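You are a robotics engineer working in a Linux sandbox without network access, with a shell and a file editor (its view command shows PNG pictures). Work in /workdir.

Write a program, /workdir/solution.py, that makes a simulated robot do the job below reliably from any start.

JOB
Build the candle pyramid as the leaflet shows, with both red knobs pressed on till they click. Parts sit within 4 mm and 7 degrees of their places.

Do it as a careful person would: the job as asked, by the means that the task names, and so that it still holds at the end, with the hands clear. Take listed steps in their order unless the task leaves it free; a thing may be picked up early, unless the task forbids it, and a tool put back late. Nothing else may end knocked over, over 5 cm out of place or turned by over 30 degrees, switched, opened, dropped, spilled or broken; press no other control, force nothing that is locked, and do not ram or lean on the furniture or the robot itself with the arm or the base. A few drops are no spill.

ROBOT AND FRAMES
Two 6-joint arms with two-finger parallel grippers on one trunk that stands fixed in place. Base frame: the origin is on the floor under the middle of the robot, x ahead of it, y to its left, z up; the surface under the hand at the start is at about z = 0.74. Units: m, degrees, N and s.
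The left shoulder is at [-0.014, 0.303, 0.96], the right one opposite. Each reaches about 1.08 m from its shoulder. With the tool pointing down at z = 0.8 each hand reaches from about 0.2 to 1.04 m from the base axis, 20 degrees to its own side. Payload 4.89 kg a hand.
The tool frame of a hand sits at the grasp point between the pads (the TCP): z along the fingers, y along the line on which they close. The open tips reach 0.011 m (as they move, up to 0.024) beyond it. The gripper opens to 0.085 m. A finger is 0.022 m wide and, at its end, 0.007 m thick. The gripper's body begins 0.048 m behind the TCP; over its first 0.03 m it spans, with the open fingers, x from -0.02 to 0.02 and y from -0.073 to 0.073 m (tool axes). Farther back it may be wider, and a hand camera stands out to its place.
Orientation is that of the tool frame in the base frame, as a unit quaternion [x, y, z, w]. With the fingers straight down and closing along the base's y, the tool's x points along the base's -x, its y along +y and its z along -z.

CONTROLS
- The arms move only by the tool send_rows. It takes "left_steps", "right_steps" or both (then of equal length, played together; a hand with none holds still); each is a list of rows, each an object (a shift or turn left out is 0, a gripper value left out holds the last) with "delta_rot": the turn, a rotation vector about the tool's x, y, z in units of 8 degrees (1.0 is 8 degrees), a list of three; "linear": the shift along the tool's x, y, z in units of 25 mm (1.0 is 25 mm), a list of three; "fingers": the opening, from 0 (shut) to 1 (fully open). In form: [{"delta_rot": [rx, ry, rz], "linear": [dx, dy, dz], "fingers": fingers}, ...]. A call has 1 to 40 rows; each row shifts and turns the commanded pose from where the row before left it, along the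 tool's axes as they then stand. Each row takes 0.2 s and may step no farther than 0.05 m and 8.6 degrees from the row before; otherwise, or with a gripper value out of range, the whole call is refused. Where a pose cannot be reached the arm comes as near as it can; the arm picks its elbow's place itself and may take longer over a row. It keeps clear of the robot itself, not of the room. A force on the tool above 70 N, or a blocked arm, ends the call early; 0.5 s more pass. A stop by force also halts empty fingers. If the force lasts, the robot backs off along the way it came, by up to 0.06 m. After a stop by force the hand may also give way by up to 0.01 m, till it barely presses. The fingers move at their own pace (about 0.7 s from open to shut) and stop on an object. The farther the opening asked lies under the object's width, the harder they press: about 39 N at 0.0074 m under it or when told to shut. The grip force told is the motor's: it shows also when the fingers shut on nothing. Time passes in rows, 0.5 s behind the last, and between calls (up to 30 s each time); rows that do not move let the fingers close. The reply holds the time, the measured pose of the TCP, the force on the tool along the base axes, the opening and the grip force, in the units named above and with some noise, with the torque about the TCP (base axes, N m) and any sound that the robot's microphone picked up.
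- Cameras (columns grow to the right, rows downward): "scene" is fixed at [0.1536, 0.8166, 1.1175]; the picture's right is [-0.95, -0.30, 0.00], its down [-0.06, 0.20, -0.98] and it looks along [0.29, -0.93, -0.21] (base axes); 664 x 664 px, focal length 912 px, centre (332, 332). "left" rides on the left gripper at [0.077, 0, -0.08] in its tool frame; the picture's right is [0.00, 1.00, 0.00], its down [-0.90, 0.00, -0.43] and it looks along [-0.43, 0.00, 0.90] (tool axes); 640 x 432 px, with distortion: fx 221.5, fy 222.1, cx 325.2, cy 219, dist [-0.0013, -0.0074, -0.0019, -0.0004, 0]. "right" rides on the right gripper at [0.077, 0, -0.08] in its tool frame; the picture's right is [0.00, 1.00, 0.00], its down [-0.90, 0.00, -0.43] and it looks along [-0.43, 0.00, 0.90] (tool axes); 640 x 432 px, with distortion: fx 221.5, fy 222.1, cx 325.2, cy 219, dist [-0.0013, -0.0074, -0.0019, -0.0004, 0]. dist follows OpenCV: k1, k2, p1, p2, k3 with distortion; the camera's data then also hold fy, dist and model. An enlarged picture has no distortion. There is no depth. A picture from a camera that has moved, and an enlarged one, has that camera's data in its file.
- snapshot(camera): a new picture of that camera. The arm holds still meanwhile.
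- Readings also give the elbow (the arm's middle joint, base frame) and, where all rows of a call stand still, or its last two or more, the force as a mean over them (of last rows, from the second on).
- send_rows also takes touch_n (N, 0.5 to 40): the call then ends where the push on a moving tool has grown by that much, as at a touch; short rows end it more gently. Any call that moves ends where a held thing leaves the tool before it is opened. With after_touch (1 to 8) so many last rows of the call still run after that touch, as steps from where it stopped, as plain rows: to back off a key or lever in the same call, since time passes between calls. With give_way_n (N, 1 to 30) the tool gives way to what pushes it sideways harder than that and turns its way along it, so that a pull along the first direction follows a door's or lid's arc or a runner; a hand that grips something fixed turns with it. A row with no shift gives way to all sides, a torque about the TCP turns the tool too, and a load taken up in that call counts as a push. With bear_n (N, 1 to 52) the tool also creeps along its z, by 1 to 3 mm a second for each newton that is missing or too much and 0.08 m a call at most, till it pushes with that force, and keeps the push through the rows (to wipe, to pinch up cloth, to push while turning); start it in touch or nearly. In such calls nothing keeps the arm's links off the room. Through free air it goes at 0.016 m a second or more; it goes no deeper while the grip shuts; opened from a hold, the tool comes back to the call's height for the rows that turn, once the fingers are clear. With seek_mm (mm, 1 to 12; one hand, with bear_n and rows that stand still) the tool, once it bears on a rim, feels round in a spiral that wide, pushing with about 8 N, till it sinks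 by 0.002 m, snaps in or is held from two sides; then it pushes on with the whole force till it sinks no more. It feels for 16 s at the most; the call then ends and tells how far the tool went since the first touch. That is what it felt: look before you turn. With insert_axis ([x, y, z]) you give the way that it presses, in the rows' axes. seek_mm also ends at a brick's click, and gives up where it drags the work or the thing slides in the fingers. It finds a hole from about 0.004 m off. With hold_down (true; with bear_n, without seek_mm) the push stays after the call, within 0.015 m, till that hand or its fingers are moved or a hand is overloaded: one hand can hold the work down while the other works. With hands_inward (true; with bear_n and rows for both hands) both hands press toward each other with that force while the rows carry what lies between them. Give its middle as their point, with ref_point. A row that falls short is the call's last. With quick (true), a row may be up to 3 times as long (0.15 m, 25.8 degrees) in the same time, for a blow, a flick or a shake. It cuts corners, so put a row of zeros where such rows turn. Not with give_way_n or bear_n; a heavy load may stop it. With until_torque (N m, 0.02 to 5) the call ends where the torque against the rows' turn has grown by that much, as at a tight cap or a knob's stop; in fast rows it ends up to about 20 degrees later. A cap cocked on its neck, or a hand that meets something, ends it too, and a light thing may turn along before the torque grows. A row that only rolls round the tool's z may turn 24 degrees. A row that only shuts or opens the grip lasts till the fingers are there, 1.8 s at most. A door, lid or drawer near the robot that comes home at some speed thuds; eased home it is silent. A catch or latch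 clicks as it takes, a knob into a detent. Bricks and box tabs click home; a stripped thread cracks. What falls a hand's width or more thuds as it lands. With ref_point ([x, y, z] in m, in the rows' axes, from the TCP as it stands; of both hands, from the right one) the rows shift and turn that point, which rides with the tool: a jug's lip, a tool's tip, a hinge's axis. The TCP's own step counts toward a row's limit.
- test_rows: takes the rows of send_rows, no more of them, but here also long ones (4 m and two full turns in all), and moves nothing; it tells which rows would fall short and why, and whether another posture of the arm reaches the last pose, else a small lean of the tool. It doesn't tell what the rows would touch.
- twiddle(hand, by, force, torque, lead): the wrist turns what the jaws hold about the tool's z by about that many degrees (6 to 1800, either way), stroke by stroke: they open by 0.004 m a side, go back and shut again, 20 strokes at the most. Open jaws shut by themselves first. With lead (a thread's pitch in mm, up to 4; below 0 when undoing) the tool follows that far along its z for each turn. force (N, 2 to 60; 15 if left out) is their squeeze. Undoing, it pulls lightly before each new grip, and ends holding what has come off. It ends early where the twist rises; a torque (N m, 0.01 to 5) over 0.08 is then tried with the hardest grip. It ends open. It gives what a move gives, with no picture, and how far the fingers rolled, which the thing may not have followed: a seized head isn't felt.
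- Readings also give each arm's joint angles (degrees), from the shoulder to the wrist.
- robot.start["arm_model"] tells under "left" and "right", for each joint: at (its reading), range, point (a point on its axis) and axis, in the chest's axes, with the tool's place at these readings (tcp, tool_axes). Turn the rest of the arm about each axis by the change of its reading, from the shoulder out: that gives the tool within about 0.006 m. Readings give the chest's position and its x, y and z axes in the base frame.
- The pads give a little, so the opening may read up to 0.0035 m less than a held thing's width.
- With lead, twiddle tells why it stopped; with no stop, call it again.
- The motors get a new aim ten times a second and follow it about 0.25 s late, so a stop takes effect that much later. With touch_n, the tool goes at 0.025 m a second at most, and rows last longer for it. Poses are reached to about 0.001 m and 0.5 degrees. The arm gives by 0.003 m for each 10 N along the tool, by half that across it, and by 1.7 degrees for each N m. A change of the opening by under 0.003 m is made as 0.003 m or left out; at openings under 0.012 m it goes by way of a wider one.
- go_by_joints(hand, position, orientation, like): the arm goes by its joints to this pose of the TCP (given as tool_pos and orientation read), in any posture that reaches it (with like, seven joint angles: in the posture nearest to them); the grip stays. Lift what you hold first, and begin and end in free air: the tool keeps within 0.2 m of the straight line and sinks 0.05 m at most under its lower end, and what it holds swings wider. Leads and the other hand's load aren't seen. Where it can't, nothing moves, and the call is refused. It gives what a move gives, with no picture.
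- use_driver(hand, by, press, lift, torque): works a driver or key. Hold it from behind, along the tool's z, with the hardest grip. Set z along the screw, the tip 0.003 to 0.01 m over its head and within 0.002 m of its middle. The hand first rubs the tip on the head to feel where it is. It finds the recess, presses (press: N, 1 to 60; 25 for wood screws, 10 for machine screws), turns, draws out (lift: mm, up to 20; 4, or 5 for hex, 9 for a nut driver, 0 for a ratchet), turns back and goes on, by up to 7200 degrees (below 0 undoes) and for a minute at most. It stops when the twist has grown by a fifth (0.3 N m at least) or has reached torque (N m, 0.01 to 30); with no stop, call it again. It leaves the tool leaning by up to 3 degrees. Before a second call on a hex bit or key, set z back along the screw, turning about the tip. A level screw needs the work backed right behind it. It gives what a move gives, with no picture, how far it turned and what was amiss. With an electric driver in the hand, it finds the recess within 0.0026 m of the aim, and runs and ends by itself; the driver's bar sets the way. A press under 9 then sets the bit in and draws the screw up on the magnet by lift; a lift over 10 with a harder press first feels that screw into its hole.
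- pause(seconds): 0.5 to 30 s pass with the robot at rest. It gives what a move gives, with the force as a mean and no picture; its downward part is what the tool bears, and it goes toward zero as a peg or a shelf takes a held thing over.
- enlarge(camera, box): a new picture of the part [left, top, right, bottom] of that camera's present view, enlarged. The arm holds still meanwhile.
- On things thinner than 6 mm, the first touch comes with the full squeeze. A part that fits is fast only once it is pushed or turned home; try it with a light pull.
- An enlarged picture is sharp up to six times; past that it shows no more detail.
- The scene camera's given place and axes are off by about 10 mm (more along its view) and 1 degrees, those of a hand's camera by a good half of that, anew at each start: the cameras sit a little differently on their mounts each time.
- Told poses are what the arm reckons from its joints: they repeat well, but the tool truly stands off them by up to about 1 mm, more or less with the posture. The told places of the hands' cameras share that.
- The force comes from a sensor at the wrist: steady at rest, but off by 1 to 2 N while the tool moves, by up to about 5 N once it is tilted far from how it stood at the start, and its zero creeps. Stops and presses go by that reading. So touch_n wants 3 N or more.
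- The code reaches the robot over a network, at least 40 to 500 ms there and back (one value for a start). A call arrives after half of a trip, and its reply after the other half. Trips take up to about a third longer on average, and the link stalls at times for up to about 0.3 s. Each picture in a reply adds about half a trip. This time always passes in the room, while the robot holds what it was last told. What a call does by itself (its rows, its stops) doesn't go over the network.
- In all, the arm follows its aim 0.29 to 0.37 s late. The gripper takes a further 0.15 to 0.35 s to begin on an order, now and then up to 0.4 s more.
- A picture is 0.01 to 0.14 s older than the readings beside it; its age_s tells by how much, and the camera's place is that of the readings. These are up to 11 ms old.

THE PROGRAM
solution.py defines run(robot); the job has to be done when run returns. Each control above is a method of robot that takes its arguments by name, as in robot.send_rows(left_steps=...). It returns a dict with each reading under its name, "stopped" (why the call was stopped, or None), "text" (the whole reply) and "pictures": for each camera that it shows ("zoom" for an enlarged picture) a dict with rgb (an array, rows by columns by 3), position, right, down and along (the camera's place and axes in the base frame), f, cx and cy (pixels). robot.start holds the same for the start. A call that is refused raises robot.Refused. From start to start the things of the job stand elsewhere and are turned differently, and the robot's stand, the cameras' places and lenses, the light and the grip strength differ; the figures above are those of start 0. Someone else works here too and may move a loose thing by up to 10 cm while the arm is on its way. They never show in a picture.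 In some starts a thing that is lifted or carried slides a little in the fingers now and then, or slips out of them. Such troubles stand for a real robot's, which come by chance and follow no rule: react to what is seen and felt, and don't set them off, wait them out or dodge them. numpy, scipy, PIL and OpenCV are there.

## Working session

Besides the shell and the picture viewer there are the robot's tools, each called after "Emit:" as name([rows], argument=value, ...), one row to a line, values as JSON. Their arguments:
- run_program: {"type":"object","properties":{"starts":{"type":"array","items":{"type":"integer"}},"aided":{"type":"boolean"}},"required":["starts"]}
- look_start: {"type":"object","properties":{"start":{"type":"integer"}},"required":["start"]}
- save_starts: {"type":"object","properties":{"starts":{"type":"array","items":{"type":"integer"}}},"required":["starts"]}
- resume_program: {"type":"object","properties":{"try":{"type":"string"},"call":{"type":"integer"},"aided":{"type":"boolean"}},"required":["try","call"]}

Start 0 reads:
time: 0.0
left_tool_pos: [0.5897, -0.0722, 1.0148]
left_orientation: [0.0, 1.0, 0.0, 0.0]
left_contact_force: [0.0, 0.0, 0.0]
left_ft_torque: [0.0, 0.0, 0.0]
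left_gripper_width: 0.0852
left_gripper_force: 0.1
left_joint angles: [32.3, 31.8, 0.0, 67.6, 99.5, 90.0, 32.3]
left_elbow: [0.2459, 0.295, 1.321]
right_tool_pos: [0.4915, -0.6393, 1.0274]
right_orientation: [-0.001, 1.0, 0.0, 0.001]
right_contact_force: [0.0, 0.0, 0.0]
right_ft_torque: [0.0, 0.0, 0.0]
right_gripper_width: 0.0852
right_gripper_force: 0.1
right_joint angles: [-43.1, -1.3, 0.0, 108.5, 107.2, 90.0, -43.2]
right_elbow: [0.058, -0.4078, 1.3849]
chest position: [-0.0, 0.0, 0.9598]
chest axes: [[1.0, 0.0004, 0.0], [-0.0004, 1.0, 0.0], [0.0, 0.0, 1.0]]
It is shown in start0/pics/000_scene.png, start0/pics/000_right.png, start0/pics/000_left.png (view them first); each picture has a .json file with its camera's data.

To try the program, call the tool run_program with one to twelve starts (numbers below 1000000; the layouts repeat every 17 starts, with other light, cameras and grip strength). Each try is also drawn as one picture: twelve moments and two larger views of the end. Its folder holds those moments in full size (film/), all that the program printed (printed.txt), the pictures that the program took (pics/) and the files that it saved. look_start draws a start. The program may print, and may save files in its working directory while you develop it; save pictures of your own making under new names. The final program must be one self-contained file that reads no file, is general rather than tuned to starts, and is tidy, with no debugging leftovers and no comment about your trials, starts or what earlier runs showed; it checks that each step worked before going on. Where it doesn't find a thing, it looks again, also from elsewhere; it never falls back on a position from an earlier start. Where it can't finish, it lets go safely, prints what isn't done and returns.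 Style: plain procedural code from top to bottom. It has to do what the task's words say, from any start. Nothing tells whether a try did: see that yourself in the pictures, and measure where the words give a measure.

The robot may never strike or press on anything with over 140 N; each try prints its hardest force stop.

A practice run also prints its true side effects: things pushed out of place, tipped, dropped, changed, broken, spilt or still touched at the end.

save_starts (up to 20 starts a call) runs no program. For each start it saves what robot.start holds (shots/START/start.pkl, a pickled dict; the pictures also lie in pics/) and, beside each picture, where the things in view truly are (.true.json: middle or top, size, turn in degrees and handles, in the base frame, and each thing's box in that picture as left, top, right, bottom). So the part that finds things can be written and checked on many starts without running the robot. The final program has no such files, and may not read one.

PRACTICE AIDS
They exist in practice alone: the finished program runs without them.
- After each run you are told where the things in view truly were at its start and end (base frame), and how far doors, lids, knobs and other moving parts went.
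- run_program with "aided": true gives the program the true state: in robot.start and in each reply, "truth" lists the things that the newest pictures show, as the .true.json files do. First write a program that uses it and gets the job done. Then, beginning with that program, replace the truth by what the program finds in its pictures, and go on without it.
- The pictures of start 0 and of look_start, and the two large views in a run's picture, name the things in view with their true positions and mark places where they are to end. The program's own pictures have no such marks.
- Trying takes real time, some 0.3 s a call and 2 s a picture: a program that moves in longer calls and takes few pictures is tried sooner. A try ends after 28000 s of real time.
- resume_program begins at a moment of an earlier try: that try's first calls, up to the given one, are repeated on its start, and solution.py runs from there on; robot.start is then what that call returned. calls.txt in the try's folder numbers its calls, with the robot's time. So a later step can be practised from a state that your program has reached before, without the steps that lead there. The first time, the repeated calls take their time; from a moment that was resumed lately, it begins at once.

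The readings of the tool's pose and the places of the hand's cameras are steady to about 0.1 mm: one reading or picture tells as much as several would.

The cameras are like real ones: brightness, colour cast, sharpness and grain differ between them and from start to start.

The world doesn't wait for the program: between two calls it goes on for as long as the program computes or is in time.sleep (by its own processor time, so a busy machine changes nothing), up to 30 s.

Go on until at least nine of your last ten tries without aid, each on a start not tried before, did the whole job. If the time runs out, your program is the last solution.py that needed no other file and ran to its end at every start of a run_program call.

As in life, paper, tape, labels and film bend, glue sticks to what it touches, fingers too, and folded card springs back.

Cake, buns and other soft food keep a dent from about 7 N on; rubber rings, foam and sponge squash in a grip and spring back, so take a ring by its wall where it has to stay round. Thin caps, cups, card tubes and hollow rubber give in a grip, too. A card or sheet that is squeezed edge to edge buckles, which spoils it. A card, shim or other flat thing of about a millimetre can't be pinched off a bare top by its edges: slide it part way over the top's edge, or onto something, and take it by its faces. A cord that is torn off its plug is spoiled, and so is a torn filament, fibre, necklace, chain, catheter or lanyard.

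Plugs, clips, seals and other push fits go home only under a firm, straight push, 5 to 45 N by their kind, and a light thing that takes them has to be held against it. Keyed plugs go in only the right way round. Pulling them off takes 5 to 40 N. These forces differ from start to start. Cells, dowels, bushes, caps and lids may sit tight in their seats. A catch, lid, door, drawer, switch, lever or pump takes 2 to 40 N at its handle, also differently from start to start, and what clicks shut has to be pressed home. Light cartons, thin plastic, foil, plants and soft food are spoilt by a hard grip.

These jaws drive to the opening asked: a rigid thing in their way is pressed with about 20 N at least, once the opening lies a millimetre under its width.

```bash
cd /workdir; ls -laR . | head -50; cat start0/pics/*.json; nproc; free -g; python3 -V
```

```text
.:
total 16
drwxr-xr-x  4 agent agent 4096 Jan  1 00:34 .
drwxr-xr-x 22 root  root  4096 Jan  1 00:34 ..
drwxr-xr-x  2 agent agent 4096 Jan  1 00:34 pics
drwxr-xr-x  3 agent agent 4096 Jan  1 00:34 start0

./pics:
total 8
drwxr-xr-x 2 agent agent 4096 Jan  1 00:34 .
drwxr-xr-x 4 agent agent 4096 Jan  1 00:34 ..

./start0:
total 12
drwxr-xr-x 3 agent agent 4096 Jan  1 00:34 .
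drwxr-xr-x 4 agent agent 4096 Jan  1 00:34 ..
drwxr-xr-x 2 agent agent 4096 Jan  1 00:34 pics

./start0/pics:
total 1352
drwxr-xr-x 2 agent agent   4096 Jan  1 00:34 .
drwxr-xr-x 3 agent agent   4096 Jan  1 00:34 ..
-rw-r--r-- 1 agent agent    276 Jan  1  1970 000_left.json
-rw-r--r-- 1 agent agent 360432 Jan  1  1970 000_left.png
-rw-r--r-- 1 agent agent    276 Jan  1  1970 000_right.json
-rw-r--r-- 1 agent agent 384126 Jan  1  1970 000_right.png
-rw-r--r-- 1 agent agent    196 Jan  1  1970 000_scene.json
-rw-r--r-- 1 agent agent 615374 Jan  1  1970 000_scene.png
{"position": [0.5143, -0.0723, 1.094], "right": [-0.0019, 1.0, -0.002], "down": [0.9026, 0.0026, 0.4304], "along": [0.4304, -0.001, -0.9027], "f": 221.5, "cx": 325.2, "cy": 219.0, "fy": 222.1, "dist": [-0.0013, -0.0074, -0.0019, -0.0004, 0], "model": "radial", "age_s": 0.018}{"position": [0.4145, -0.6399, 1.1068], "right": [-0.0031, 1.0, -0.0027], "down": [0.9023, 0.004, 0.431], "along": [0.431, -0.0011, -0.9023], "f": 221.5, "cx": 325.2, "cy": 219.0, "fy": 222.1, "dist": [-0.0013, -0.0074, -0.0019, -0.0004, 0], "model": "radial", "age_s": 0.044}{"position": [0.1536, 0.8166, 1.1175], "right": [-0.9542, -0.299, 0.0], "down": [-0.0642, 0.2049, -0.9767], "along": [0.292, -0.932, -0.2147], "f": 912.2, "cx": 332.0, "cy": 332.0, "age_s": 0.106}2
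               total        used        free      shared  buff/cache   available
Mem:               3           0           3           0           0           3
Swap:              0           0           0
Python 3.13.15
```

View /workdir/start0/pics/000_scene.png

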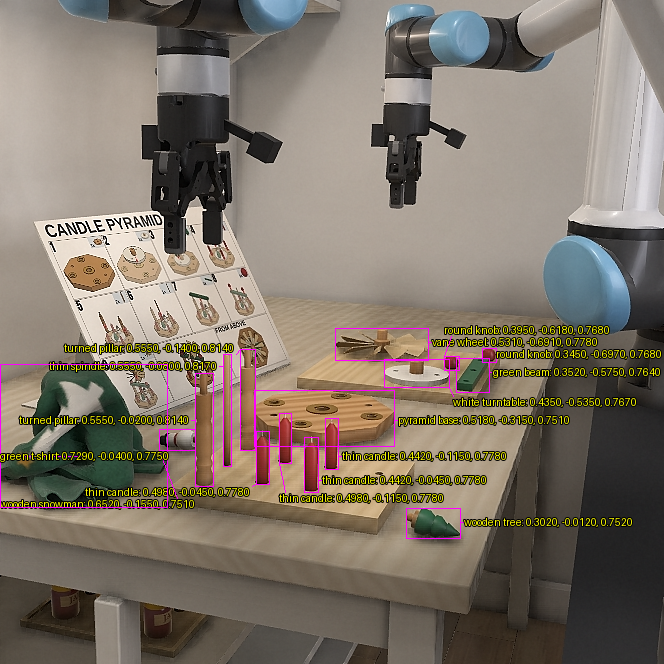

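View /workdir/start0/pics/000_right.png

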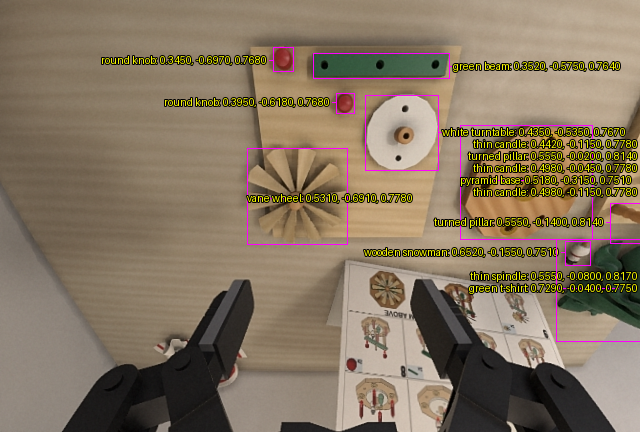

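View /workdir/start0/pics/000_left.png

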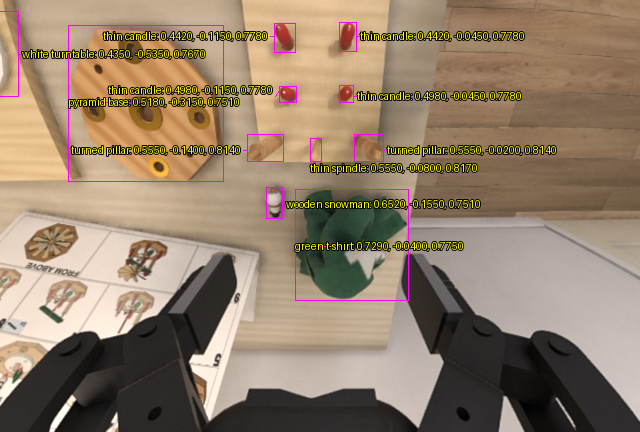

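Emit:
save_starts(starts=[0,1,2,3,4,5,6,7,8,9,10,11,12,13,14,15,16])

```text
shots/0: start.pkl, pics/000_scene.true.json, pics/000_right.true.json, pics/000_left.true.json
shots/1: start.pkl, pics/000_scene.true.json, pics/000_right.true.json, pics/000_left.true.json
shots/2: start.pkl, pics/000_scene.true.json, pics/000_right.true.json, pics/000_left.true.json
shots/3: start.pkl, pics/000_scene.true.json, pics/000_right.true.json, pics/000_left.true.json
shots/4: start.pkl, pics/000_scene.true.json, pics/000_right.true.json, pics/000_left.true.json
shots/5: start.pkl, pics/000_scene.true.json, pics/000_right.true.json, pics/000_left.true.json
shots/6: start.pkl, pics/000_scene.true.json, pics/000_right.true.json, pics/000_left.true.json
shots/7: start.pkl, pics/000_scene.true.json, pics/000_right.true.json, pics/000_left.true.json
shots/8: start.pkl, pics/000_scene.true.json, pics/000_right.true.json, pics/000_left.true.json
shots/9: start.pkl, pics/000_scene.true.json, pics/000_right.true.json, pics/000_left.true.json
shots/10: start.pkl, pics/000_scene.true.json, pics/000_right.true.json, pics/000_left.true.json
shots/11: start.pkl, pics/000_scene.true.json, pics/000_right.true.json, pics/000_left.true.json
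shots/12: start.pkl, pics/000_scene.true.json, pics/000_right.true.json, pics/000_left.true.json
shots/13: start.pkl, pics/000_scene.true.json, pics/000_right.true.json, pics/000_left.true.json
shots/14: start.pkl, pics/000_scene.true.json, pics/000_right.true.json, pics/000_left.true.json
shots/15: start.pkl, pics/000_scene.true.json, pics/000_right.true.json, pics/000_left.true.json
shots/16: start.pkl, pics/000_scene.true.json, pics/000_right.true.json, pics/000_left.true.json
```

```bash
cd /workdir; cat > solution.py <<'EOF'
def run(robot):
    print({k: v for k, v in robot.start.items() if k != 'pictures'})
    for box in ([20,195,290,425],[30,205,170,345],[130,205,270,345],[60,280,200,420],[160,280,300,420],[190,330,420,530],[290,290,510,420],[380,480,480,560],[140,410,220,470]):
        r = robot.enlarge(camera='scene', box=box)
    print(r['text'])
    print([k for k in r])
EOF
```

```text
(no output)
```

Emit:
run_program(starts=[0], aided=true)

```text
start 0: the program ran to its end; ended at 1 s after 9 calls; force stops 0; side effects: none; picture: runs/002_start0/film.png
truly, at the start (base frame, m): pyramid base middle [0.518, -0.315, 0.751], turned 41.0 degrees; thin candle middle [0.442, -0.045, 0.778], turned -90.0 degrees; thin candle middle [0.442, -0.115, 0.778], turned -90.0 degrees; thin candle middle [0.498, -0.045, 0.778], turned -90.0 degrees; thin candle middle [0.498, -0.115, 0.778], turned -90.0 degrees; turned pillar middle [0.555, -0.02, 0.814], turned -90.0 degrees; turned pillar middle [0.555, -0.14, 0.814], turned -90.0 degrees; wooden tree middle [0.302, -0.012, 0.752], turned 87.0 degrees; wooden snowman middle [0.652, -0.155, 0.751], turned 86.0 degrees; thin spindle middle [0.555, -0.08, 0.817], turned -90.0 degrees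; white turntable middle [0.435, -0.535, 0.767], turned -90.0 degrees; green beam middle [0.352, -0.575, 0.764], turned -90.0 degrees; vane wheel middle [0.531, -0.691, 0.778], turned 93.0 degrees; round knob middle [0.395, -0.618, 0.768], turned 126.0 degrees; round knob middle [0.345, -0.697, 0.768], turned -114.0 degrees; green t-shirt middle [0.729, -0.04, 0.775], its own corners (two of the hem, then the upper outer ends) [[0.631, -0.061, 0.742], [0.721, -0.075, 0.741], [0.8, -0.11, 0.741], [0.694, 0.058, 0.741]], the middle of its top edge [0.826, -0.001, 0.748], 22% lying open
truly, at the end (base frame, m): pyramid base middle [0.518, -0.315, 0.751], turned 41.0 degrees; thin candle middle [0.442, -0.045, 0.778], turned -90.0 degrees; thin candle middle [0.442, -0.115, 0.778], turned -90.0 degrees; thin candle middle [0.498, -0.045, 0.778], turned -90.0 degrees; thin candle middle [0.498, -0.115, 0.778], turned -90.0 degrees; turned pillar middle [0.555, -0.02, 0.814], turned -90.0 degrees; turned pillar middle [0.555, -0.14, 0.814], turned -90.0 degrees; wooden tree middle [0.302, -0.012, 0.752], turned 87.0 degrees; wooden snowman middle [0.652, -0.155, 0.751], turned 86.0 degrees; thin spindle middle [0.555, -0.08, 0.817], turned -90.0 degrees; white turntable middle [0.435, -0.535, 0.767], turned -90.0 degrees; green beam middle [0.352, -0.575, 0.764], turned -90.0 degrees; vane wheel middle [0.531, -0.691, 0.778], turned 93.0 degrees; round knob middle [0.395, -0.618, 0.768], turned 126.0 degrees; round knob middle [0.345, -0.697, 0.768], turned -114.0 degrees; green t-shirt middle [0.729, -0.04, 0.775], its own corners (two of the hem, then the upper outer ends) [[0.631, -0.061, 0.742], [0.721, -0.075, 0.741], [0.8, -0.11, 0.741], [0.694, 0.058, 0.741]],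 the middle of its top edge [0.826, -0.001, 0.748], 22% lying open
ame': 'green beam', 'centre': [0.352, -0.575, 0.764], 'size': [0.17, 0.024, 0.012], 'yaw': -90.0, 'tilt': 0, 'foot_top_z': [0.758, 0.77]}, {'name': 'vane wheel', 'centre': [0.531, -0.691, 0.778], 'size': [0.164, 0.156, 0.04], 'yaw': 93.0, 'tilt': 0, 'foot_top_z': [0.758, 0.798]}, {'name': 'round knob', 'centre': [0.395, -0.618, 0.768], 'size': [0.024, 0.024, 0.021], 'yaw': 126.0, 'tilt': 0, 'foot_top_z': [0.758, 0.779]}, {'name': 'round knob', 'centre': [0.345, -0.697, 0.768], 'size': [0.024, 0.024, 0.021], 'yaw': -114.0, 'tilt': 0, 'foot_top_z': [0.758, 0.779]}, {'name': 'green t-shirt', 'centre': [0.729, -0.04, 0.775], 'corners': [[0.638, -0.093, 0.747], [0.798, -0.122, 0.75], [0.826, 0.006, 0.742], [0.688, 0.068, 0.751]], 'top_z': 0.86, 'own_corners': [[0.631, -0.061, 0.742], [0.721, -0.075, 0.741], [0.8, -0.11, 0.741], [0.694, 0.058, 0.741]], 'lies_open': 0.22, 'neck': [0.826, -0.001, 0.748]}], 'arm_model': {'left': {'at': [32.26, 31.83, 0.0, 67.63, 99.49, 90.02, 32.27], 'range': [[-170.0, 170.0], [-95.0, 112.0], [0.0, 0.0], [2.0, 164.0], [-66.0, 273.0], [-170.0, 170.0], [-175.0, 175.0]], 'point': [[0.06, 0.42, 0.0], [-0.0136, 0.3033, 0.0], [-0.0136, 0.3033, 0.0], [0.2458, 0.2945, 0.3611], [0.5728, 0.0881, 0.2967], [0.505, -0.0193, 0.2967], [0.5897, -0.0727, 0.1968]], 'axis': [[0.0, 0.0, -1.0], [0.5337, 0.8457, 0.0], [0.0, 0.0, 0.0], [0.5337, 0.8457, 0.0], [-0.5337, -0.8457, 0.0], [0.8457, -0.5337, 0.0006], [-0.0007, 0.0, 1.0]], 'slides': [False, False, False, False, False, False, False], 'tcp': [0.5898, -0.0727, 0.0547], 'tool_axes': [[-1.0, -0.0002, -0.0007], [-0.0002, 1.0, 0.0], [0.0007, 0.0, -1.0]]}, 'right': {'at': [-43.1, -1.35, 0.0, 108.5, 107.24, 89.98, -43.17], 'range': [[-170.0, 170.0], [-95.0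, 112.0], [0.0, 0.0], [2.0, 164.0], [-66.0, 273.0], [-170.0, 170.0], [-175.0, 175.0]], 'point': [[0.06, -0.42, 0.0], [0.1543, -0.3192, 0.0], [0.1543, -0.3192, 0.0], [0.0575, -0.4081, 0.4249], [0.331, -0.664, 0.3092], [0.4178, -0.5713, 0.3092], [0.4909, -0.6396, 0.2094]], 'axis': [[0.0, 0.0, 1.0], [0.6833, 0.7302, 0.0], [0.0, 0.0, 0.0], [0.6833, 0.7302, 0.0], [-0.6833, -0.7302, 0.0], [-0.7302, 0.6832, -0.0014], [0.0013, -0.0007, -1.0]], 'slides': [False, False, False, False, False, False, False], 'tcp': [0.4911, -0.6397, 0.0673], 'tool_axes': [[-1.0, -0.0013, -0.0013], [-0.0013, 1.0, -0.0007], [0.0013, -0.0007, -1.0]]}}}
8.30 times; it has an f, cx and cy of its own
['stopped', 'text', '8.30 times; it has an f, cx and cy of its own', 'truth', 'pictures']
```

```bash
cd /workdir; ls -R runs | head -60; cat runs/002_start0/calls.txt; cat shots/0/pics/000_scene.true.json | python3 -m json.tool --compact | head -c 5000; python3 -c "
import pickle
s=pickle.load(open('shots/0/start.pkl','rb'))
print(s.keys()); print(s['text'])"
```

```text
runs:
002_start0

runs/002_start0:
calls.txt
film
film.png
pics
printed.txt
solution.py

runs/002_start0/film:
00_0s.png
01_0s.png
02_0s.png
03_0s.png
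04_0s.png
05_0s.png
06_1s.png
07_1s.png
08_1s.png
09_1s.png
10_1s.png
11_1s.png

runs/002_start0/pics:
000_left.json
000_left.png
000_right.json
000_right.png
000_scene.json
000_scene.png
001_zoom.json
001_zoom.png
002_zoom.json
002_zoom.png
003_zoom.json
003_zoom.png
004_zoom.json
004_zoom.png
005_zoom.json
005_zoom.png
006_zoom.json
006_zoom.png
007_zoom.json
007_zoom.png
008_zoom.json
008_zoom.png
009_zoom.json
009_zoom.png
1 0.1 s enlarge
2 0.2 s enlarge
3 0.4 s enlarge
4 0.5 s enlarge
5 0.6 s enlarge
6 0.8 s enlarge
7 0.9 s enlarge
8 1.0 s enlarge
9 1.1 s enlarge
{"time_s":0.0,"things":[{"name":"pyramid base","centre":[0.518,-0.315,0.751],"size":[0.184,0.184,0.022],"yaw":41.0,"tilt":0,"foot_top_z":[0.74,0.762],"box":[254,390,394,446]},{"name":"thin candle","centre":[0.442,-0.045,0.778],"size":[0.014,0.014,0.063],"yaw":-90.0,"tilt":0,"foot_top_z":[0.747,0.81],"box":[304,437,318,492]},{"name":"thin candle","centre":[0.442,-0.115,0.778],"size":[0.014,0.014,0.063],"yaw":-90.0,"tilt":0,"foot_top_z":[0.747,0.81],"box":[325,418,338,469]},{"name":"thin candle","centre":[0.498,-0.045,0.778],"size":[0.014,0.014,0.063],"yaw":-90.0,"tilt":0,"foot_top_z":[0.747,0.81],"box":[256,431,269,484]},{"name":"thin candle","centre":[0.498,-0.115,0.778],"size":[0.014,0.014,0.063],"yaw":-90.0,"tilt":0,"foot_top_z":[0.747,0.81],"box":[279,413,291,463]},{"name":"turned pillar","centre":[0.555,-0.02,0.814],"size":[0.018,0.018,0.132],"yaw":-90.0,"tilt":0,"foot_top_z":[0.748,0.88],"box":[195,373,213,486]},{"name":"turned pillar","centre":[0.555,-0.14,0.814],"size":[0.018,0.018,0.132],"yaw":-90.0,"tilt":0,"foot_top_z":[0.748,0.88],"box":[240,349,255,450]},{"name":"wooden tree","centre":[0.302,-0.012,0.752],"size":[0.026,0.026,0.055],"yaw":87.0,"tilt":99,"foot_top_z":[0.733,0.771],"box":[406,508,460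,538]},{"name":"wooden snowman","centre":[0.652,-0.155,0.751],"size":[0.025,0.025,0.053],"yaw":86.0,"tilt":99,"foot_top_z":[0.732,0.77],"box":[159,429,195,450]},{"name":"thin spindle","centre":[0.555,-0.08,0.817],"size":[0.008,0.008,0.14],"yaw":-90.0,"tilt":0,"foot_top_z":[0.747,0.887],"box":[223,354,231,466]},{"name":"white turntable","centre":[0.435,-0.535,0.767],"size":[0.1,0.1,0.039],"yaw":-90.0,"tilt":0,"foot_top_z":[0.748,0.787],"box":[384,359,449,387]},{"name":"green beam","centre":[0.352,-0.575,0.764],"size":[0.17,0.024,0.012],"yaw":-90.0,"tilt":0,"foot_top_z":[0.758,0.77],"box":[456,358,489,392]},{"name":"vane wheel","centre":[0.531,-0.691,0.778],"size":[0.164,0.156,0.04],"yaw":93.0,"tilt":0,"foot_top_z":[0.758,0.798],"box":[335,328,428,360]},{"name":"round knob","centre":[0.395,-0.618,0.768],"size":[0.024,0.024,0.021],"yaw":126.0,"tilt":0,"foot_top_z":[0.758,0.779],"box":[444,356,459,370]},{"name":"round knob","centre":[0.345,-0.697,0.768],"size":[0.024,0.024,0.021],"yaw":-114.0,"tilt":0,"foot_top_z":[0.758,0.779],"box":[482,348,496,362]},{"name":"green t-shirt","centre":[0.729,-0.04,0.775],"corners":[[0.638,-0.093,0.747],[0.798,-0.122,0.75],[0.826,0.006,0.742],[0.688,0.068,0.751]],"top_z":0.86,"own_corners":[[0.631,-0.061,0.742],[0.721,-0.075,0.741],[0.8,-0.11,0.741],[0.694,0.058,0.741]],"lies_open":0.22,"neck":[0.826,-0.001,0.748],"box":[0,364,167,507]}]}
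dict_keys(['stopped', 'text', 'time', 'left_tool_pos', 'left_orientation', 'left_contact_force', 'left_ft_torque', 'left_gripper_width', 'left_gripper_force', 'left_joint angles', 'left_elbow', 'right_tool_pos', 'right_orientation', 'right_contact_force', 'right_ft_torque', 'right_gripper_width', 'right_gripper_force', 'right_joint angles', 'right_elbow', 'chest position', 'chest axes', 'pictures', 'arm_model'])
time: 0.0
left_tool_pos: [0.5897, -0.0722, 1.0148]
left_orientation: [0.0, 1.0, 0.0, 0.0]
left_contact_force: [0.0, 0.0, 0.0]
left_ft_torque: [0.0, 0.0, 0.0]
left_gripper_width: 0.0852
left_gripper_force: 0.1
left_joint angles: [32.3, 31.8, 0.0, 67.6, 99.5, 90.0, 32.3]
left_elbow: [0.2459, 0.295, 1.321]
right_tool_pos: [0.4915, -0.6393, 1.0274]
right_orientation: [-0.001, 1.0, 0.0, 0.001]
right_contact_force: [0.0, 0.0, 0.0]
right_ft_torque: [0.0, 0.0, 0.0]
right_gripper_width: 0.0852
right_gripper_force: 0.1
right_joint angles: [-43.1, -1.3, 0.0, 108.5, 107.2, 90.0, -43.2]
right_elbow: [0.058, -0.4078, 1.3849]
chest position: [-0.0, 0.0, 0.9598]
chest axes: [[1.0, 0.0004, 0.0], [-0.0004, 1.0, 0.0], [0.0, 0.0, 1.0]]
```

View /workdir/runs/002_start0/pics/001_zoom.png

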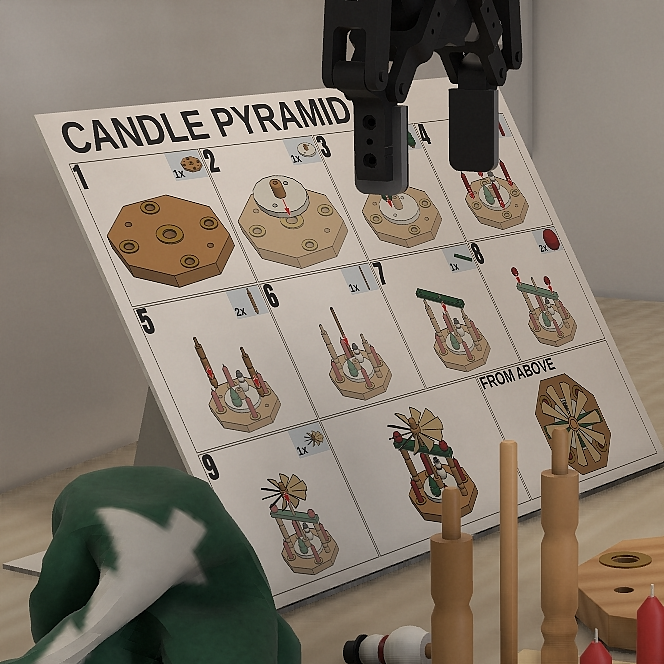

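View /workdir/runs/002_start0/pics/006_zoom.png

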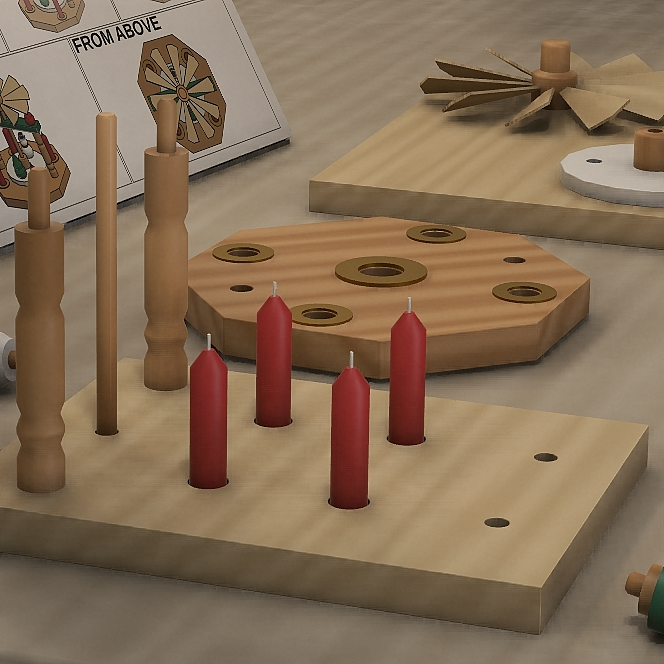

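View /workdir/runs/002_start0/film.png

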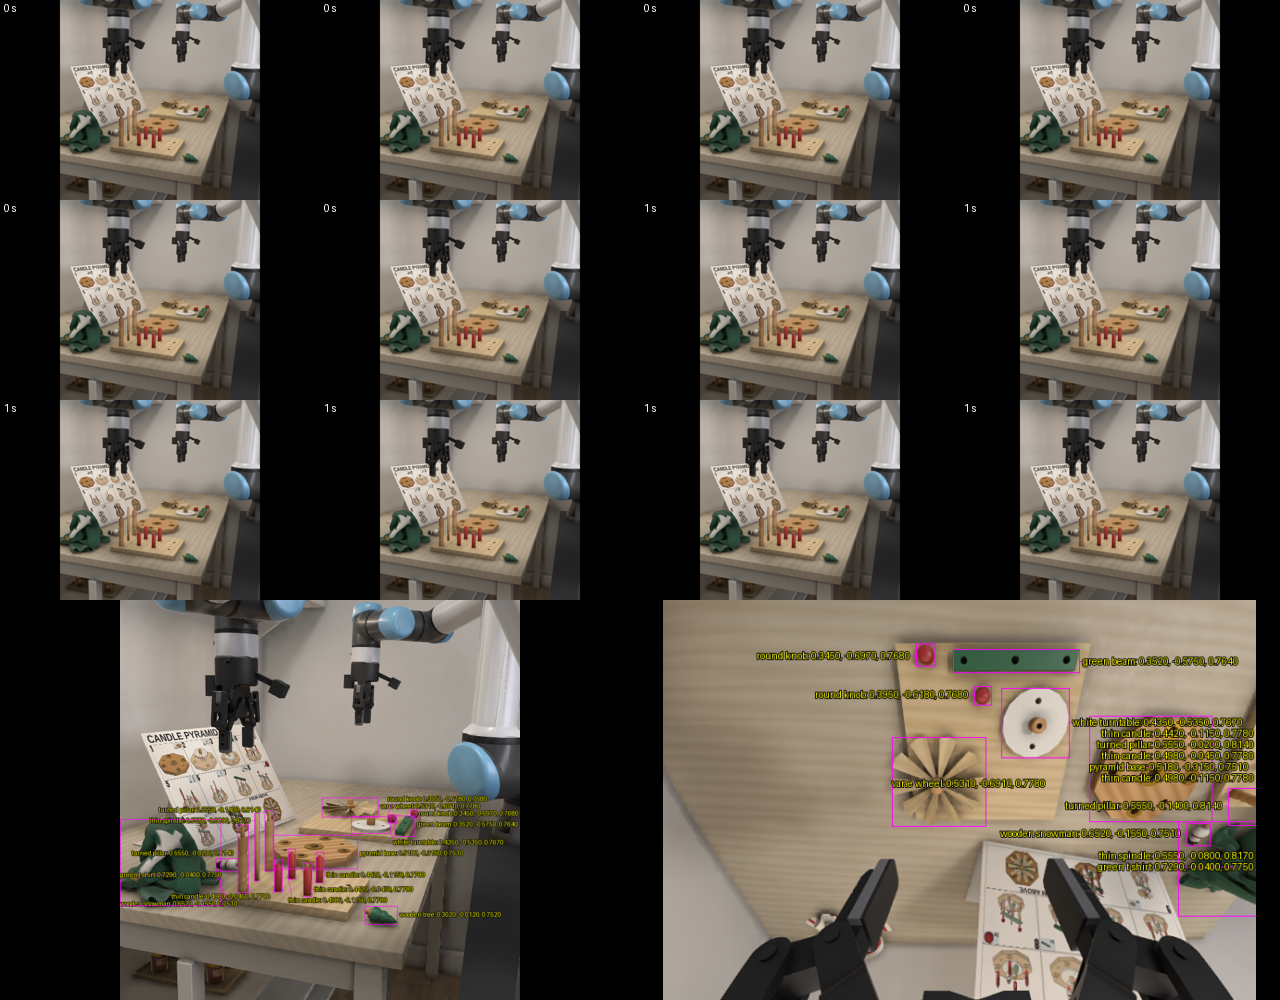

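```bash
cd /workdir; cat > mont.py <<'EOF'
import sys, cv2, numpy as np
def mont(files, out, cols=3, w=640, labels=None):
    ims=[]
    for i,f in enumerate(files):
        im=cv2.imread(f) if isinstance(f,str) else f
        h=int(im.shape[0]*w/im.shape[1]); im=cv2.resize(im,(w,h),interpolation=cv2.INTER_AREA if w<im.shape[1] else cv2.INTER_CUBIC)
        lab = labels[i] if labels else (f[-40:] if isinstance(f,str) else str(i))
        cv2.putText(im,lab,(4,14),0,0.45,(0,255,255),1)
        ims.append(im)
    H=max(i.shape[0] for i in ims)
    ims=[cv2.copyMakeBorder(i,0,H-i.shape[0],0,0,0) for i in ims]
    while len(ims)%cols: ims.append(np.zeros_like(ims[0]))
    cv2.imwrite(out,np.vstack([np.hstack(ims[i:i+cols]) for i in range(0,len(ims),cols)]))
if __name__=='__main__':
    mont(sys.argv[4:],sys.argv[1],int(sys.argv[2]),int(sys.argv[3]))
EOF
mkdir -p v; python3 mont.py v/a.png 3 560 shots/{0,1,2,3,4,5,6,7,8}/pics/000_scene.png;  python3 mont.py v/b.png 3 560 shots/{9,10,11,12,13,14,15,16}/pics/000_scene.png
python3 - <<'EOF'
import json,pickle,numpy as np
for s in range(17):
    st=pickle.load(open(f'/workdir/shots/{s}/start.pkl','rb'))
    T={}
    for c in ('scene','left','right'):
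        for t in json.load(open(f'/workdir/shots/{s}/pics/000_{c}.true.json'))['things']:
            T[(t['name'],tuple(t['centre']))]=t
    print('---',s,st['left_tool_pos'],st['right_tool_pos'],st['left_orientation'],st['right_orientation'],st['chest position'], st['pictures']['scene']['position'])
    print('; '.join(f"{k[0].split()[-1]} {t['centre']} {t.get('yaw')}"+(f" T{t.get('tilt')}" if t.get('tilt') else '') for k,t in T.items()))
EOF
```

```text
--- 0 [0.5897, -0.0722, 1.0148] [0.4915, -0.6393, 1.0274] [0.0, 1.0, 0.0, 0.0] [-0.001, 1.0, 0.0, 0.001] [-0.0, 0.0, 0.9598] [0.1536 0.8166 1.1175]
base [0.518, -0.315, 0.751] 41.0; candle [0.442, -0.045, 0.778] -90.0; candle [0.442, -0.115, 0.778] -90.0; candle [0.498, -0.045, 0.778] -90.0; candle [0.498, -0.115, 0.778] -90.0; pillar [0.555, -0.02, 0.814] -90.0; pillar [0.555, -0.14, 0.814] -90.0; tree [0.302, -0.012, 0.752] 87.0 T99; snowman [0.652, -0.155, 0.751] 86.0 T99; spindle [0.555, -0.08, 0.817] -90.0; turntable [0.435, -0.535, 0.767] -90.0; beam [0.352, -0.575, 0.764] -90.0; wheel [0.531, -0.691, 0.778] 93.0; knob [0.395, -0.618, 0.768] 126.0; knob [0.345, -0.697, 0.768] -114.0; t-shirt [0.729, -0.04, 0.775] None
--- 1 [0.6024, 0.4086, 1.0659] [0.6136, -0.1487, 1.0909] [-0.002, 1.0, 0.0, -0.001] [0.0, 1.0, 0.0, 0.0] [-0.0002, 0.0001, 0.96] [ 0.8497 -0.8289  1.2891]
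base [0.639, 0.068, 0.751] -53.0; candle [0.429, 0.209, 0.778] -45.0; candle [0.478, 0.159, 0.778] -45.0; candle [0.469, 0.248, 0.778] -45.0; candle [0.518, 0.198, 0.778] -45.0; pillar [0.492, 0.306, 0.814] -45.0; pillar [0.576, 0.22, 0.814] -45.0; tree [0.388, 0.169, 0.778] -45.0; snowman [0.437, 0.119, 0.777] -45.0; spindle [0.534, 0.263, 0.817] -45.0; turntable [0.772, -0.127, 0.767] -48.0; beam [0.737, -0.213, 0.764] -48.0; wheel [0.968, -0.19, 0.778] -121.0; knob [0.816, -0.229, 0.768] 132.0; knob [0.816, -0.311, 0.768] -80.0; t-shirt [0.614, 0.416, 0.775] None
--- 2 [0.5219, 0.3347, 1.0695] [0.543, -0.1373, 1.071] [0.0, 1.0, 0.0, 0.0] [-0.001, 1.0, 0.0, 0.0] [0.0001, -0.0002, 0.9601] [ 0.9111 -0.8644  1.2873]
base [0.729, 0.023, 0.751] -48.0; candle [0.521, 0.175, 0.778] -45.0; candle [0.571, 0.125, 0.778] -45.0; candle [0.561, 0.214, 0.778] -45.0; candle [0.61, 0.165, 0.778] -45.0; pillar [0.583, 0.272, 0.814] -45.0; pillar [0.668, 0.187, 0.814] -45.0; tree [0.497, 0.008, 0.751] -58.0 T99; snowman [0.664, 0.111, 0.758] 53.0 T57; spindle [0.626, 0.23, 0.817] -45.0; turntable [0.865, -0.159, 0.767] -38.0; beam [0.845, -0.248, 0.764] -38.0; wheel [1.057, -0.205, 0.778] 145.0; knob [0.926, -0.251, 0.768] 142.0; knob [0.953, -0.282, 0.768] -46.0; t-shirt [0.72, 0.381, 0.775] None
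--- 3 [0.4941, 0.2635, 1.0617] [0.5388, -0.1549, 1.0678] [0.001, 1.0, -0.001, 0.0] [0.0, 1.0, 0.0, 0.0] [-0.0002, 0.0002, 0.9599] [-0.0857  0.0926  1.2661]
base [0.751, 0.036, 0.751] 139.0; candle [0.503, 0.161, 0.778] -46.0; candle [0.551, 0.111, 0.778] -46.0; candle [0.543, 0.2, 0.778] -46.0; candle [0.591, 0.15, 0.778] -46.0; pillar [0.566, 0.258, 0.814] -46.0; pillar [0.65, 0.172, 0.814] -46.0; tree [0.361, 0.117, 0.751] -65.0 T99; snowman [0.511, 0.071, 0.777] -46.0; spindle [0.608, 0.215, 0.817] -46.0; turntable [0.804, -0.187, 0.767] -41.0; beam [0.789, -0.289, 0.764] 134.0; wheel [0.95, -0.198, 0.778] -41.0; knob [0.86, -0.282, 0.768] 139.0; knob [0.905, -0.322, 0.768] 139.0; board [0.547, 0.156, 0.749] -46.0
--- 4 [0.3819, -0.0691, 1.0815] [0.351, -0.8951, 1.0632] [0.0, 1.0, -0.001, 0.001] [-0.001, 1.0, -0.001, 0.001] [0.0001, -0.0002, 0.9601] [0.1871 0.4332 1.1225]
base [0.51, -0.359, 0.751] -73.0; candle [0.441, -0.095, 0.778] -94.0; candle [0.436, -0.165, 0.778] -94.0; candle [0.497, -0.099, 0.778] -94.0; candle [0.492, -0.168, 0.778] -94.0; pillar [0.555, -0.077, 0.814] -94.0; pillar [0.548, -0.197, 0.814] -94.0; tree [0.52, -0.001, 0.751] -45.0 T99; snowman [0.299, -0.033, 0.751] -106.0 T99; spindle [0.551, -0.137, 0.817] -94.0; turntable [0.435, -0.585, 0.767] -90.0; beam [0.352, -0.625, 0.764] -90.0; wheel [0.533, -0.766, 0.778] -15.0; knob [0.4, -0.69, 0.768] 90.0; knob [0.366, -0.773, 0.768] -167.0; board [0.467, -0.132, 0.749] -94.0
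--- 5 [0.5207, 0.4791, 1.0449] [0.4716, 0.0505, 1.0757] [0.0, 1.0, 0.0, 0.0] [0.0, 1.0, 0.0, 0.0] [0.0002, -0.0001, 0.96] [ 0.9056 -0.6329  1.2389]
base [0.63, 0.21, 0.751] -50.0; candle [0.422, 0.365, 0.778] -49.0; candle [0.468, 0.312, 0.778] -49.0; candle [0.464, 0.402, 0.778] -49.0; candle [0.51, 0.349, 0.778] -49.0; pillar [0.49, 0.458, 0.814] -49.0; pillar [0.57, 0.368, 0.814] -49.0; tree [0.345, 0.252, 0.752] 146.0 T100; snowman [0.489, 0.189, 0.751] 82.0 T99; spindle [0.53, 0.413, 0.817] -49.0; turntable [0.761, 0.01, 0.767] -38.0; beam [0.741, -0.08, 0.764] -38.0; wheel [0.907, 0.007, 0.778] -38.0; knob [0.875, -0.117, 0.768] -163.0; knob [0.855, -0.172, 0.768] 86.0; t-shirt [0.614, 0.558, 0.775] None
--- 6 [0.6825, 0.347, 1.0103] [0.5721, -0.1755, 1.0746] [0.0, 1.0, 0.0, 0.001] [0.0, 1.0, 0.0, 0.001] [-0.0001, 0.0001, 0.96] [ 0.7756 -0.9078  1.1655]
base [0.676, 0.07, 0.751] 62.0; candle [0.39, 0.191, 0.778] -46.0; candle [0.439, 0.141, 0.778] -46.0; candle [0.43, 0.23, 0.778] -46.0; candle [0.479, 0.18, 0.778] -46.0; pillar [0.454, 0.288, 0.814] -46.0; pillar [0.538, 0.202, 0.814] -46.0; tree [0.471, 0.04, 0.752] -140.0 T99; snowman [0.509, 0.055, 0.752] 54.0 T99; spindle [0.496, 0.245, 0.817] -46.0; turntable [0.782, -0.123, 0.767] -49.0; beam [0.746, -0.208, 0.764] -49.0; wheel [0.996, -0.181, 0.778] -164.0; knob [0.825, -0.225, 0.768] 131.0; knob [0.846, -0.286, 0.768] -121.0; t-shirt [0.614, 0.416, 0.775] None
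--- 7 [0.6131, 0.4601, 1.0452] [0.5998, -0.139, 1.0901] [0.0, 1.0, 0.0, 0.0] [0.0, 1.0, 0.0, 0.0] [-0.0, -0.0002, 0.96] [ 0.6262 -0.2208  1.7747]
base [0.715, 0.106, 0.751] 58.0; candle [0.464, 0.242, 0.778] -45.0; candle [0.514, 0.193, 0.778] -45.0; candle [0.504, 0.282, 0.778] -45.0; candle [0.553, 0.232, 0.778] -45.0; pillar [0.526, 0.34, 0.814] -45.0; pillar [0.611, 0.255, 0.814] -45.0; tree [0.42, 0.09, 0.751] 155.0 T99; snowman [0.321, 0.182, 0.752] 13.0 T99; spindle [0.569, 0.297, 0.817] -45.0; turntable [0.81, -0.085, 0.767] -45.0; beam [0.78, -0.172, 0.764] -45.0; wheel [0.955, -0.104, 0.778] -45.0; knob [0.916, -0.233, 0.768] 111.0; knob [0.882, -0.261, 0.768] 32.0; t-shirt [0.65, 0.451, 0.775] None
--- 8 [0.6297, 0.4625, 0.985] [0.5464, -0.1286, 1.0561] [0.0, 1.0, 0.0, 0.0] [-0.001, 1.0, 0.0, 0.001] [-0.0, -0.0001, 0.96] [ 0.7648 -0.8462  1.1274]
base [0.651, 0.062, 0.751] -158.0; candle [0.401, 0.214, 0.778] -48.0; candle [0.448, 0.162, 0.778] -48.0; candle [0.443, 0.252, 0.778] -48.0; candle [0.49, 0.199, 0.778] -48.0; pillar [0.469, 0.308, 0.814] -48.0; pillar [0.549, 0.218, 0.814] -48.0; tree [0.565, 0.315, 0.753] 130.0 T90; snowman [0.465, 0.045, 0.751] 44.0 T99; spindle [0.509, 0.263, 0.817] -48.0; turntable [0.772, -0.126, 0.767] -55.0; beam [0.789, -0.301, 0.764] 129.0; wheel [0.911, -0.171, 0.778] -55.0; knob [0.804, -0.232, 0.768] 125.0; knob [0.859, -0.28, 0.768] -155.0; t-shirt [0.614, 0.416, 0.775] None
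--- 9 [0.6403, 0.4446, 1.0471] [0.5329, -0.1749, 0.9966] [0.0, 1.0, 0.0, 0.001] [0.0, 1.0, 0.0, 0.0] [0.0, 0.0001, 0.9602] [-0.0896  0.2043  1.2738]
base [0.682, 0.018, 0.751] -40.0; candle [0.463, 0.185, 0.778] -44.0; candle [0.513, 0.136, 0.778] -44.0; candle [0.502, 0.225, 0.778] -44.0; candle [0.552, 0.177, 0.778] -44.0; pillar [0.524, 0.284, 0.814] -44.0; pillar [0.61, 0.2, 0.814] -44.0; tree [0.565, 0.061, 0.751] -2.0 T99; snowman [0.474, 0.095, 0.777] -44.0; spindle [0.567, 0.242, 0.817] -44.0; turntable [0.811, -0.156, 0.767] -48.0; beam [0.776, -0.241, 0.764] -48.0; wheel [1.004, -0.221, 0.778] 148.0; knob [0.845, -0.242, 0.768] -47.0; knob [0.895, -0.302, 0.768] 132.0; t-shirt [0.65, 0.381, 0.775] None
--- 10 [0.557, 0.4367, 1.0142] [0.6018, -0.117, 1.0092] [0.001, 1.0, 0.0, -0.001] [0.0, 1.0, 0.0, 0.001] [-0.0003, 0.0002, 0.96] [-0.1556  0.12    1.2618]
base [0.642, 0.056, 0.751] -33.0; candle [0.436, 0.244, 0.778] -47.0; candle [0.484, 0.193, 0.778] -47.0; candle [0.476, 0.283, 0.778] -47.0; candle [0.524, 0.232, 0.778] -47.0; pillar [0.5, 0.34, 0.814] -47.0; pillar [0.583, 0.253, 0.814] -47.0; tree [0.324, 0.158, 0.751] -32.0 T99; snowman [0.518, 0.07, 0.751] -152.0 T99; spindle [0.542, 0.296, 0.817] -47.0; turntable [0.771, -0.131, 0.767] -45.0; beam [0.741, -0.218, 0.764] -45.0; wheel [0.977, -0.187, 0.778] -90.0; knob [0.821, -0.23, 0.768] 135.0; knob [0.855, -0.331, 0.768] -101.0; t-shirt [0.614, 0.416, 0.775] None
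--- 11 [0.5704, 0.4146, 1.0676] [0.6082, -0.1336, 1.0924] [0.0, 1.0, 0.0, 0.0] [0.0, 1.0, 0.0, 0.0] [0.0001, 0.0, 0.9598] [-0.1067  0.087   1.2351]
base [0.746, 0.06, 0.751] 56.0; candle [0.484, 0.216, 0.778] -57.0; candle [0.523, 0.157, 0.778] -57.0; candle [0.531, 0.247, 0.778] -57.0; candle [0.57, 0.188, 0.778] -57.0; pillar [0.565, 0.299, 0.814] -57.0; pillar [0.631, 0.199, 0.814] -57.0; tree [0.567, 0.066, 0.751] 32.0 T99; snowman [0.374, 0.109, 0.751] -51.0 T99; spindle [0.598, 0.249, 0.817] -57.0; turntable [0.827, -0.141, 0.767] -45.0; beam [0.797, -0.228, 0.764] -45.0; wheel [1.044, -0.199, 0.778] -128.0; knob [0.955, -0.1, 0.768] -23.0; knob [0.873, -0.32, 0.768] -139.0; t-shirt [0.685, 0.416, 0.775] None
--- 12 [0.4954, 0.3263, 1.035] [0.6156, -0.1816, 1.0754] [0.0, 1.0, 0.0, 0.001] [0.0, 1.0, 0.0, 0.0] [0.0001, -0.0001, 0.96] [ 0.7751 -0.8571  1.0771]
base [0.627, 0.047, 0.751] 151.0; candle [0.415, 0.21, 0.778] -45.0; candle [0.465, 0.161, 0.778] -45.0; candle [0.455, 0.25, 0.778] -45.0; candle [0.504, 0.2, 0.778] -45.0; pillar [0.477, 0.308, 0.814] -45.0; pillar [0.562, 0.223, 0.814] -45.0; tree [0.299, 0.136, 0.751] -37.0 T99; snowman [0.346, 0.081, 0.751] 163.0 T99; spindle [0.52, 0.265, 0.817] -45.0; turntable [0.763, -0.14, 0.767] -46.0; beam [0.732, -0.227, 0.764] -46.0; wheel [0.908, -0.162, 0.778] -46.0; knob [0.811, -0.24, 0.768] 134.0; knob [0.854, -0.282, 0.768] 134.0; t-shirt [0.614, 0.416, 0.775] None
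--- 13 [0.5605, -0.0013, 1.0659] [0.3608, -0.4863, 1.0885] [-0.001, 1.0, 0.0, 0.0] [0.0, 1.0, 0.0, 0.0] [-0.0002, -0.0001, 0.96] [0.2903 0.4419 1.1188]
base [0.483, -0.324, 0.751] 46.0; candle [0.427, -0.048, 0.778] -85.0; candle [0.433, -0.117, 0.778] -85.0; candle [0.483, -0.043, 0.778] -85.0; candle [0.489, -0.113, 0.778] -85.0; pillar [0.538, -0.014, 0.814] -85.0; pillar [0.547, -0.133, 0.814] -85.0; tree [0.37, -0.052, 0.778] -85.0; snowman [0.376, -0.122, 0.777] -85.0; spindle [0.542, -0.073, 0.817] -85.0; turntable [0.435, -0.535, 0.767] -90.0; beam [0.352, -0.575, 0.764] -90.0; wheel [0.523, -0.652, 0.778] -90.0; knob [0.415, -0.658, 0.768] -15.0; knob [0.356, -0.711, 0.768] 115.0; t-shirt [0.729, -0.04, 0.775] None
--- 14 [0.584, 0.5199, 1.0594] [0.5607, 0.002, 1.0013] [0.0, 1.0, 0.0, 0.0] [0.0, 1.0, 0.0, 0.0] [0.0001, 0.0001, 0.9601] [-0.0893  0.1254  1.2765]
base [0.668, 0.152, 0.751] -115.0; candle [0.448, 0.322, 0.778] -53.0; candle [0.49, 0.266, 0.778] -53.0; candle [0.493, 0.355, 0.778] -53.0; candle [0.535, 0.299, 0.778] -53.0; pillar [0.524, 0.409, 0.814] -53.0; pillar [0.596, 0.313, 0.814] -53.0; tree [0.403, 0.288, 0.778] -53.0; snowman [0.525, 0.146, 0.751] 41.0 T99; spindle [0.56, 0.361, 0.817] -53.0; turntable [0.792, -0.035, 0.767] -45.0; beam [0.762, -0.122, 0.764] -45.0; wheel [1.002, -0.081, 0.778] 46.0; knob [0.841, -0.134, 0.768] 135.0; knob [0.868, -0.241, 0.768] 129.0; t-shirt [0.65, 0.522, 0.775] None
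--- 15 [0.6186, 0.3362, 1.0142] [0.6208, -0.1037, 1.0433] [0.0, 1.0, 0.0, 0.0] [0.0, 1.0, 0.0, 0.001] [-0.0, 0.0, 0.9599] [ 0.8479 -0.8125  1.1057]
base [0.631, 0.053, 0.751] -127.0; candle [0.419, 0.212, 0.778] -44.0; candle [0.469, 0.164, 0.778] -44.0; candle [0.457, 0.252, 0.778] -44.0; candle [0.508, 0.204, 0.778] -44.0; pillar [0.478, 0.311, 0.814] -44.0; pillar [0.565, 0.228, 0.814] -44.0; tree [0.331, 0.276, 0.752] 82.0 T99; snowman [0.383, 0.045, 0.751] -53.0 T99; spindle [0.522, 0.27, 0.817] -44.0; turntable [0.747, -0.143, 0.767] -36.0; beam [0.73, -0.233, 0.764] -36.0; wheel [0.893, -0.141, 0.778] -36.0; knob [0.81, -0.233, 0.768] 144.0; knob [0.872, -0.298, 0.768] -5.0; t-shirt [0.614, 0.416, 0.775] None
--- 16 [0.591, 0.4226, 1.0097] [0.6259, -0.1018, 1.036] [-0.001, 1.0, -0.001, 0.001] [0.0, 1.0, 0.001, 0.0] [-0.0001, 0.0001, 0.9599] [ 0.6366 -0.849   1.1198]
base [0.65, 0.023, 0.751] -45.0; candle [0.401, 0.197, 0.778] -48.0; candle [0.448, 0.144, 0.778] -48.0; candle [0.443, 0.234, 0.778] -48.0; candle [0.489, 0.182, 0.778] -48.0; pillar [0.469, 0.29, 0.814] -48.0; pillar [0.549, 0.201, 0.814] -48.0; tree [0.514, 0.066, 0.752] 101.0 T99; snowman [0.301, 0.244, 0.751] 37.0 T99; spindle [0.509, 0.246, 0.817] -48.0; turntable [0.748, -0.143, 0.767] -44.0; beam [0.719, -0.23, 0.764] -44.0; wheel [0.915, -0.182, 0.778] -133.0; knob [0.817, -0.321, 0.768] -65.0; knob [0.798, -0.239, 0.768] 46.0; t-shirt [0.614, 0.416, 0.775] None
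```

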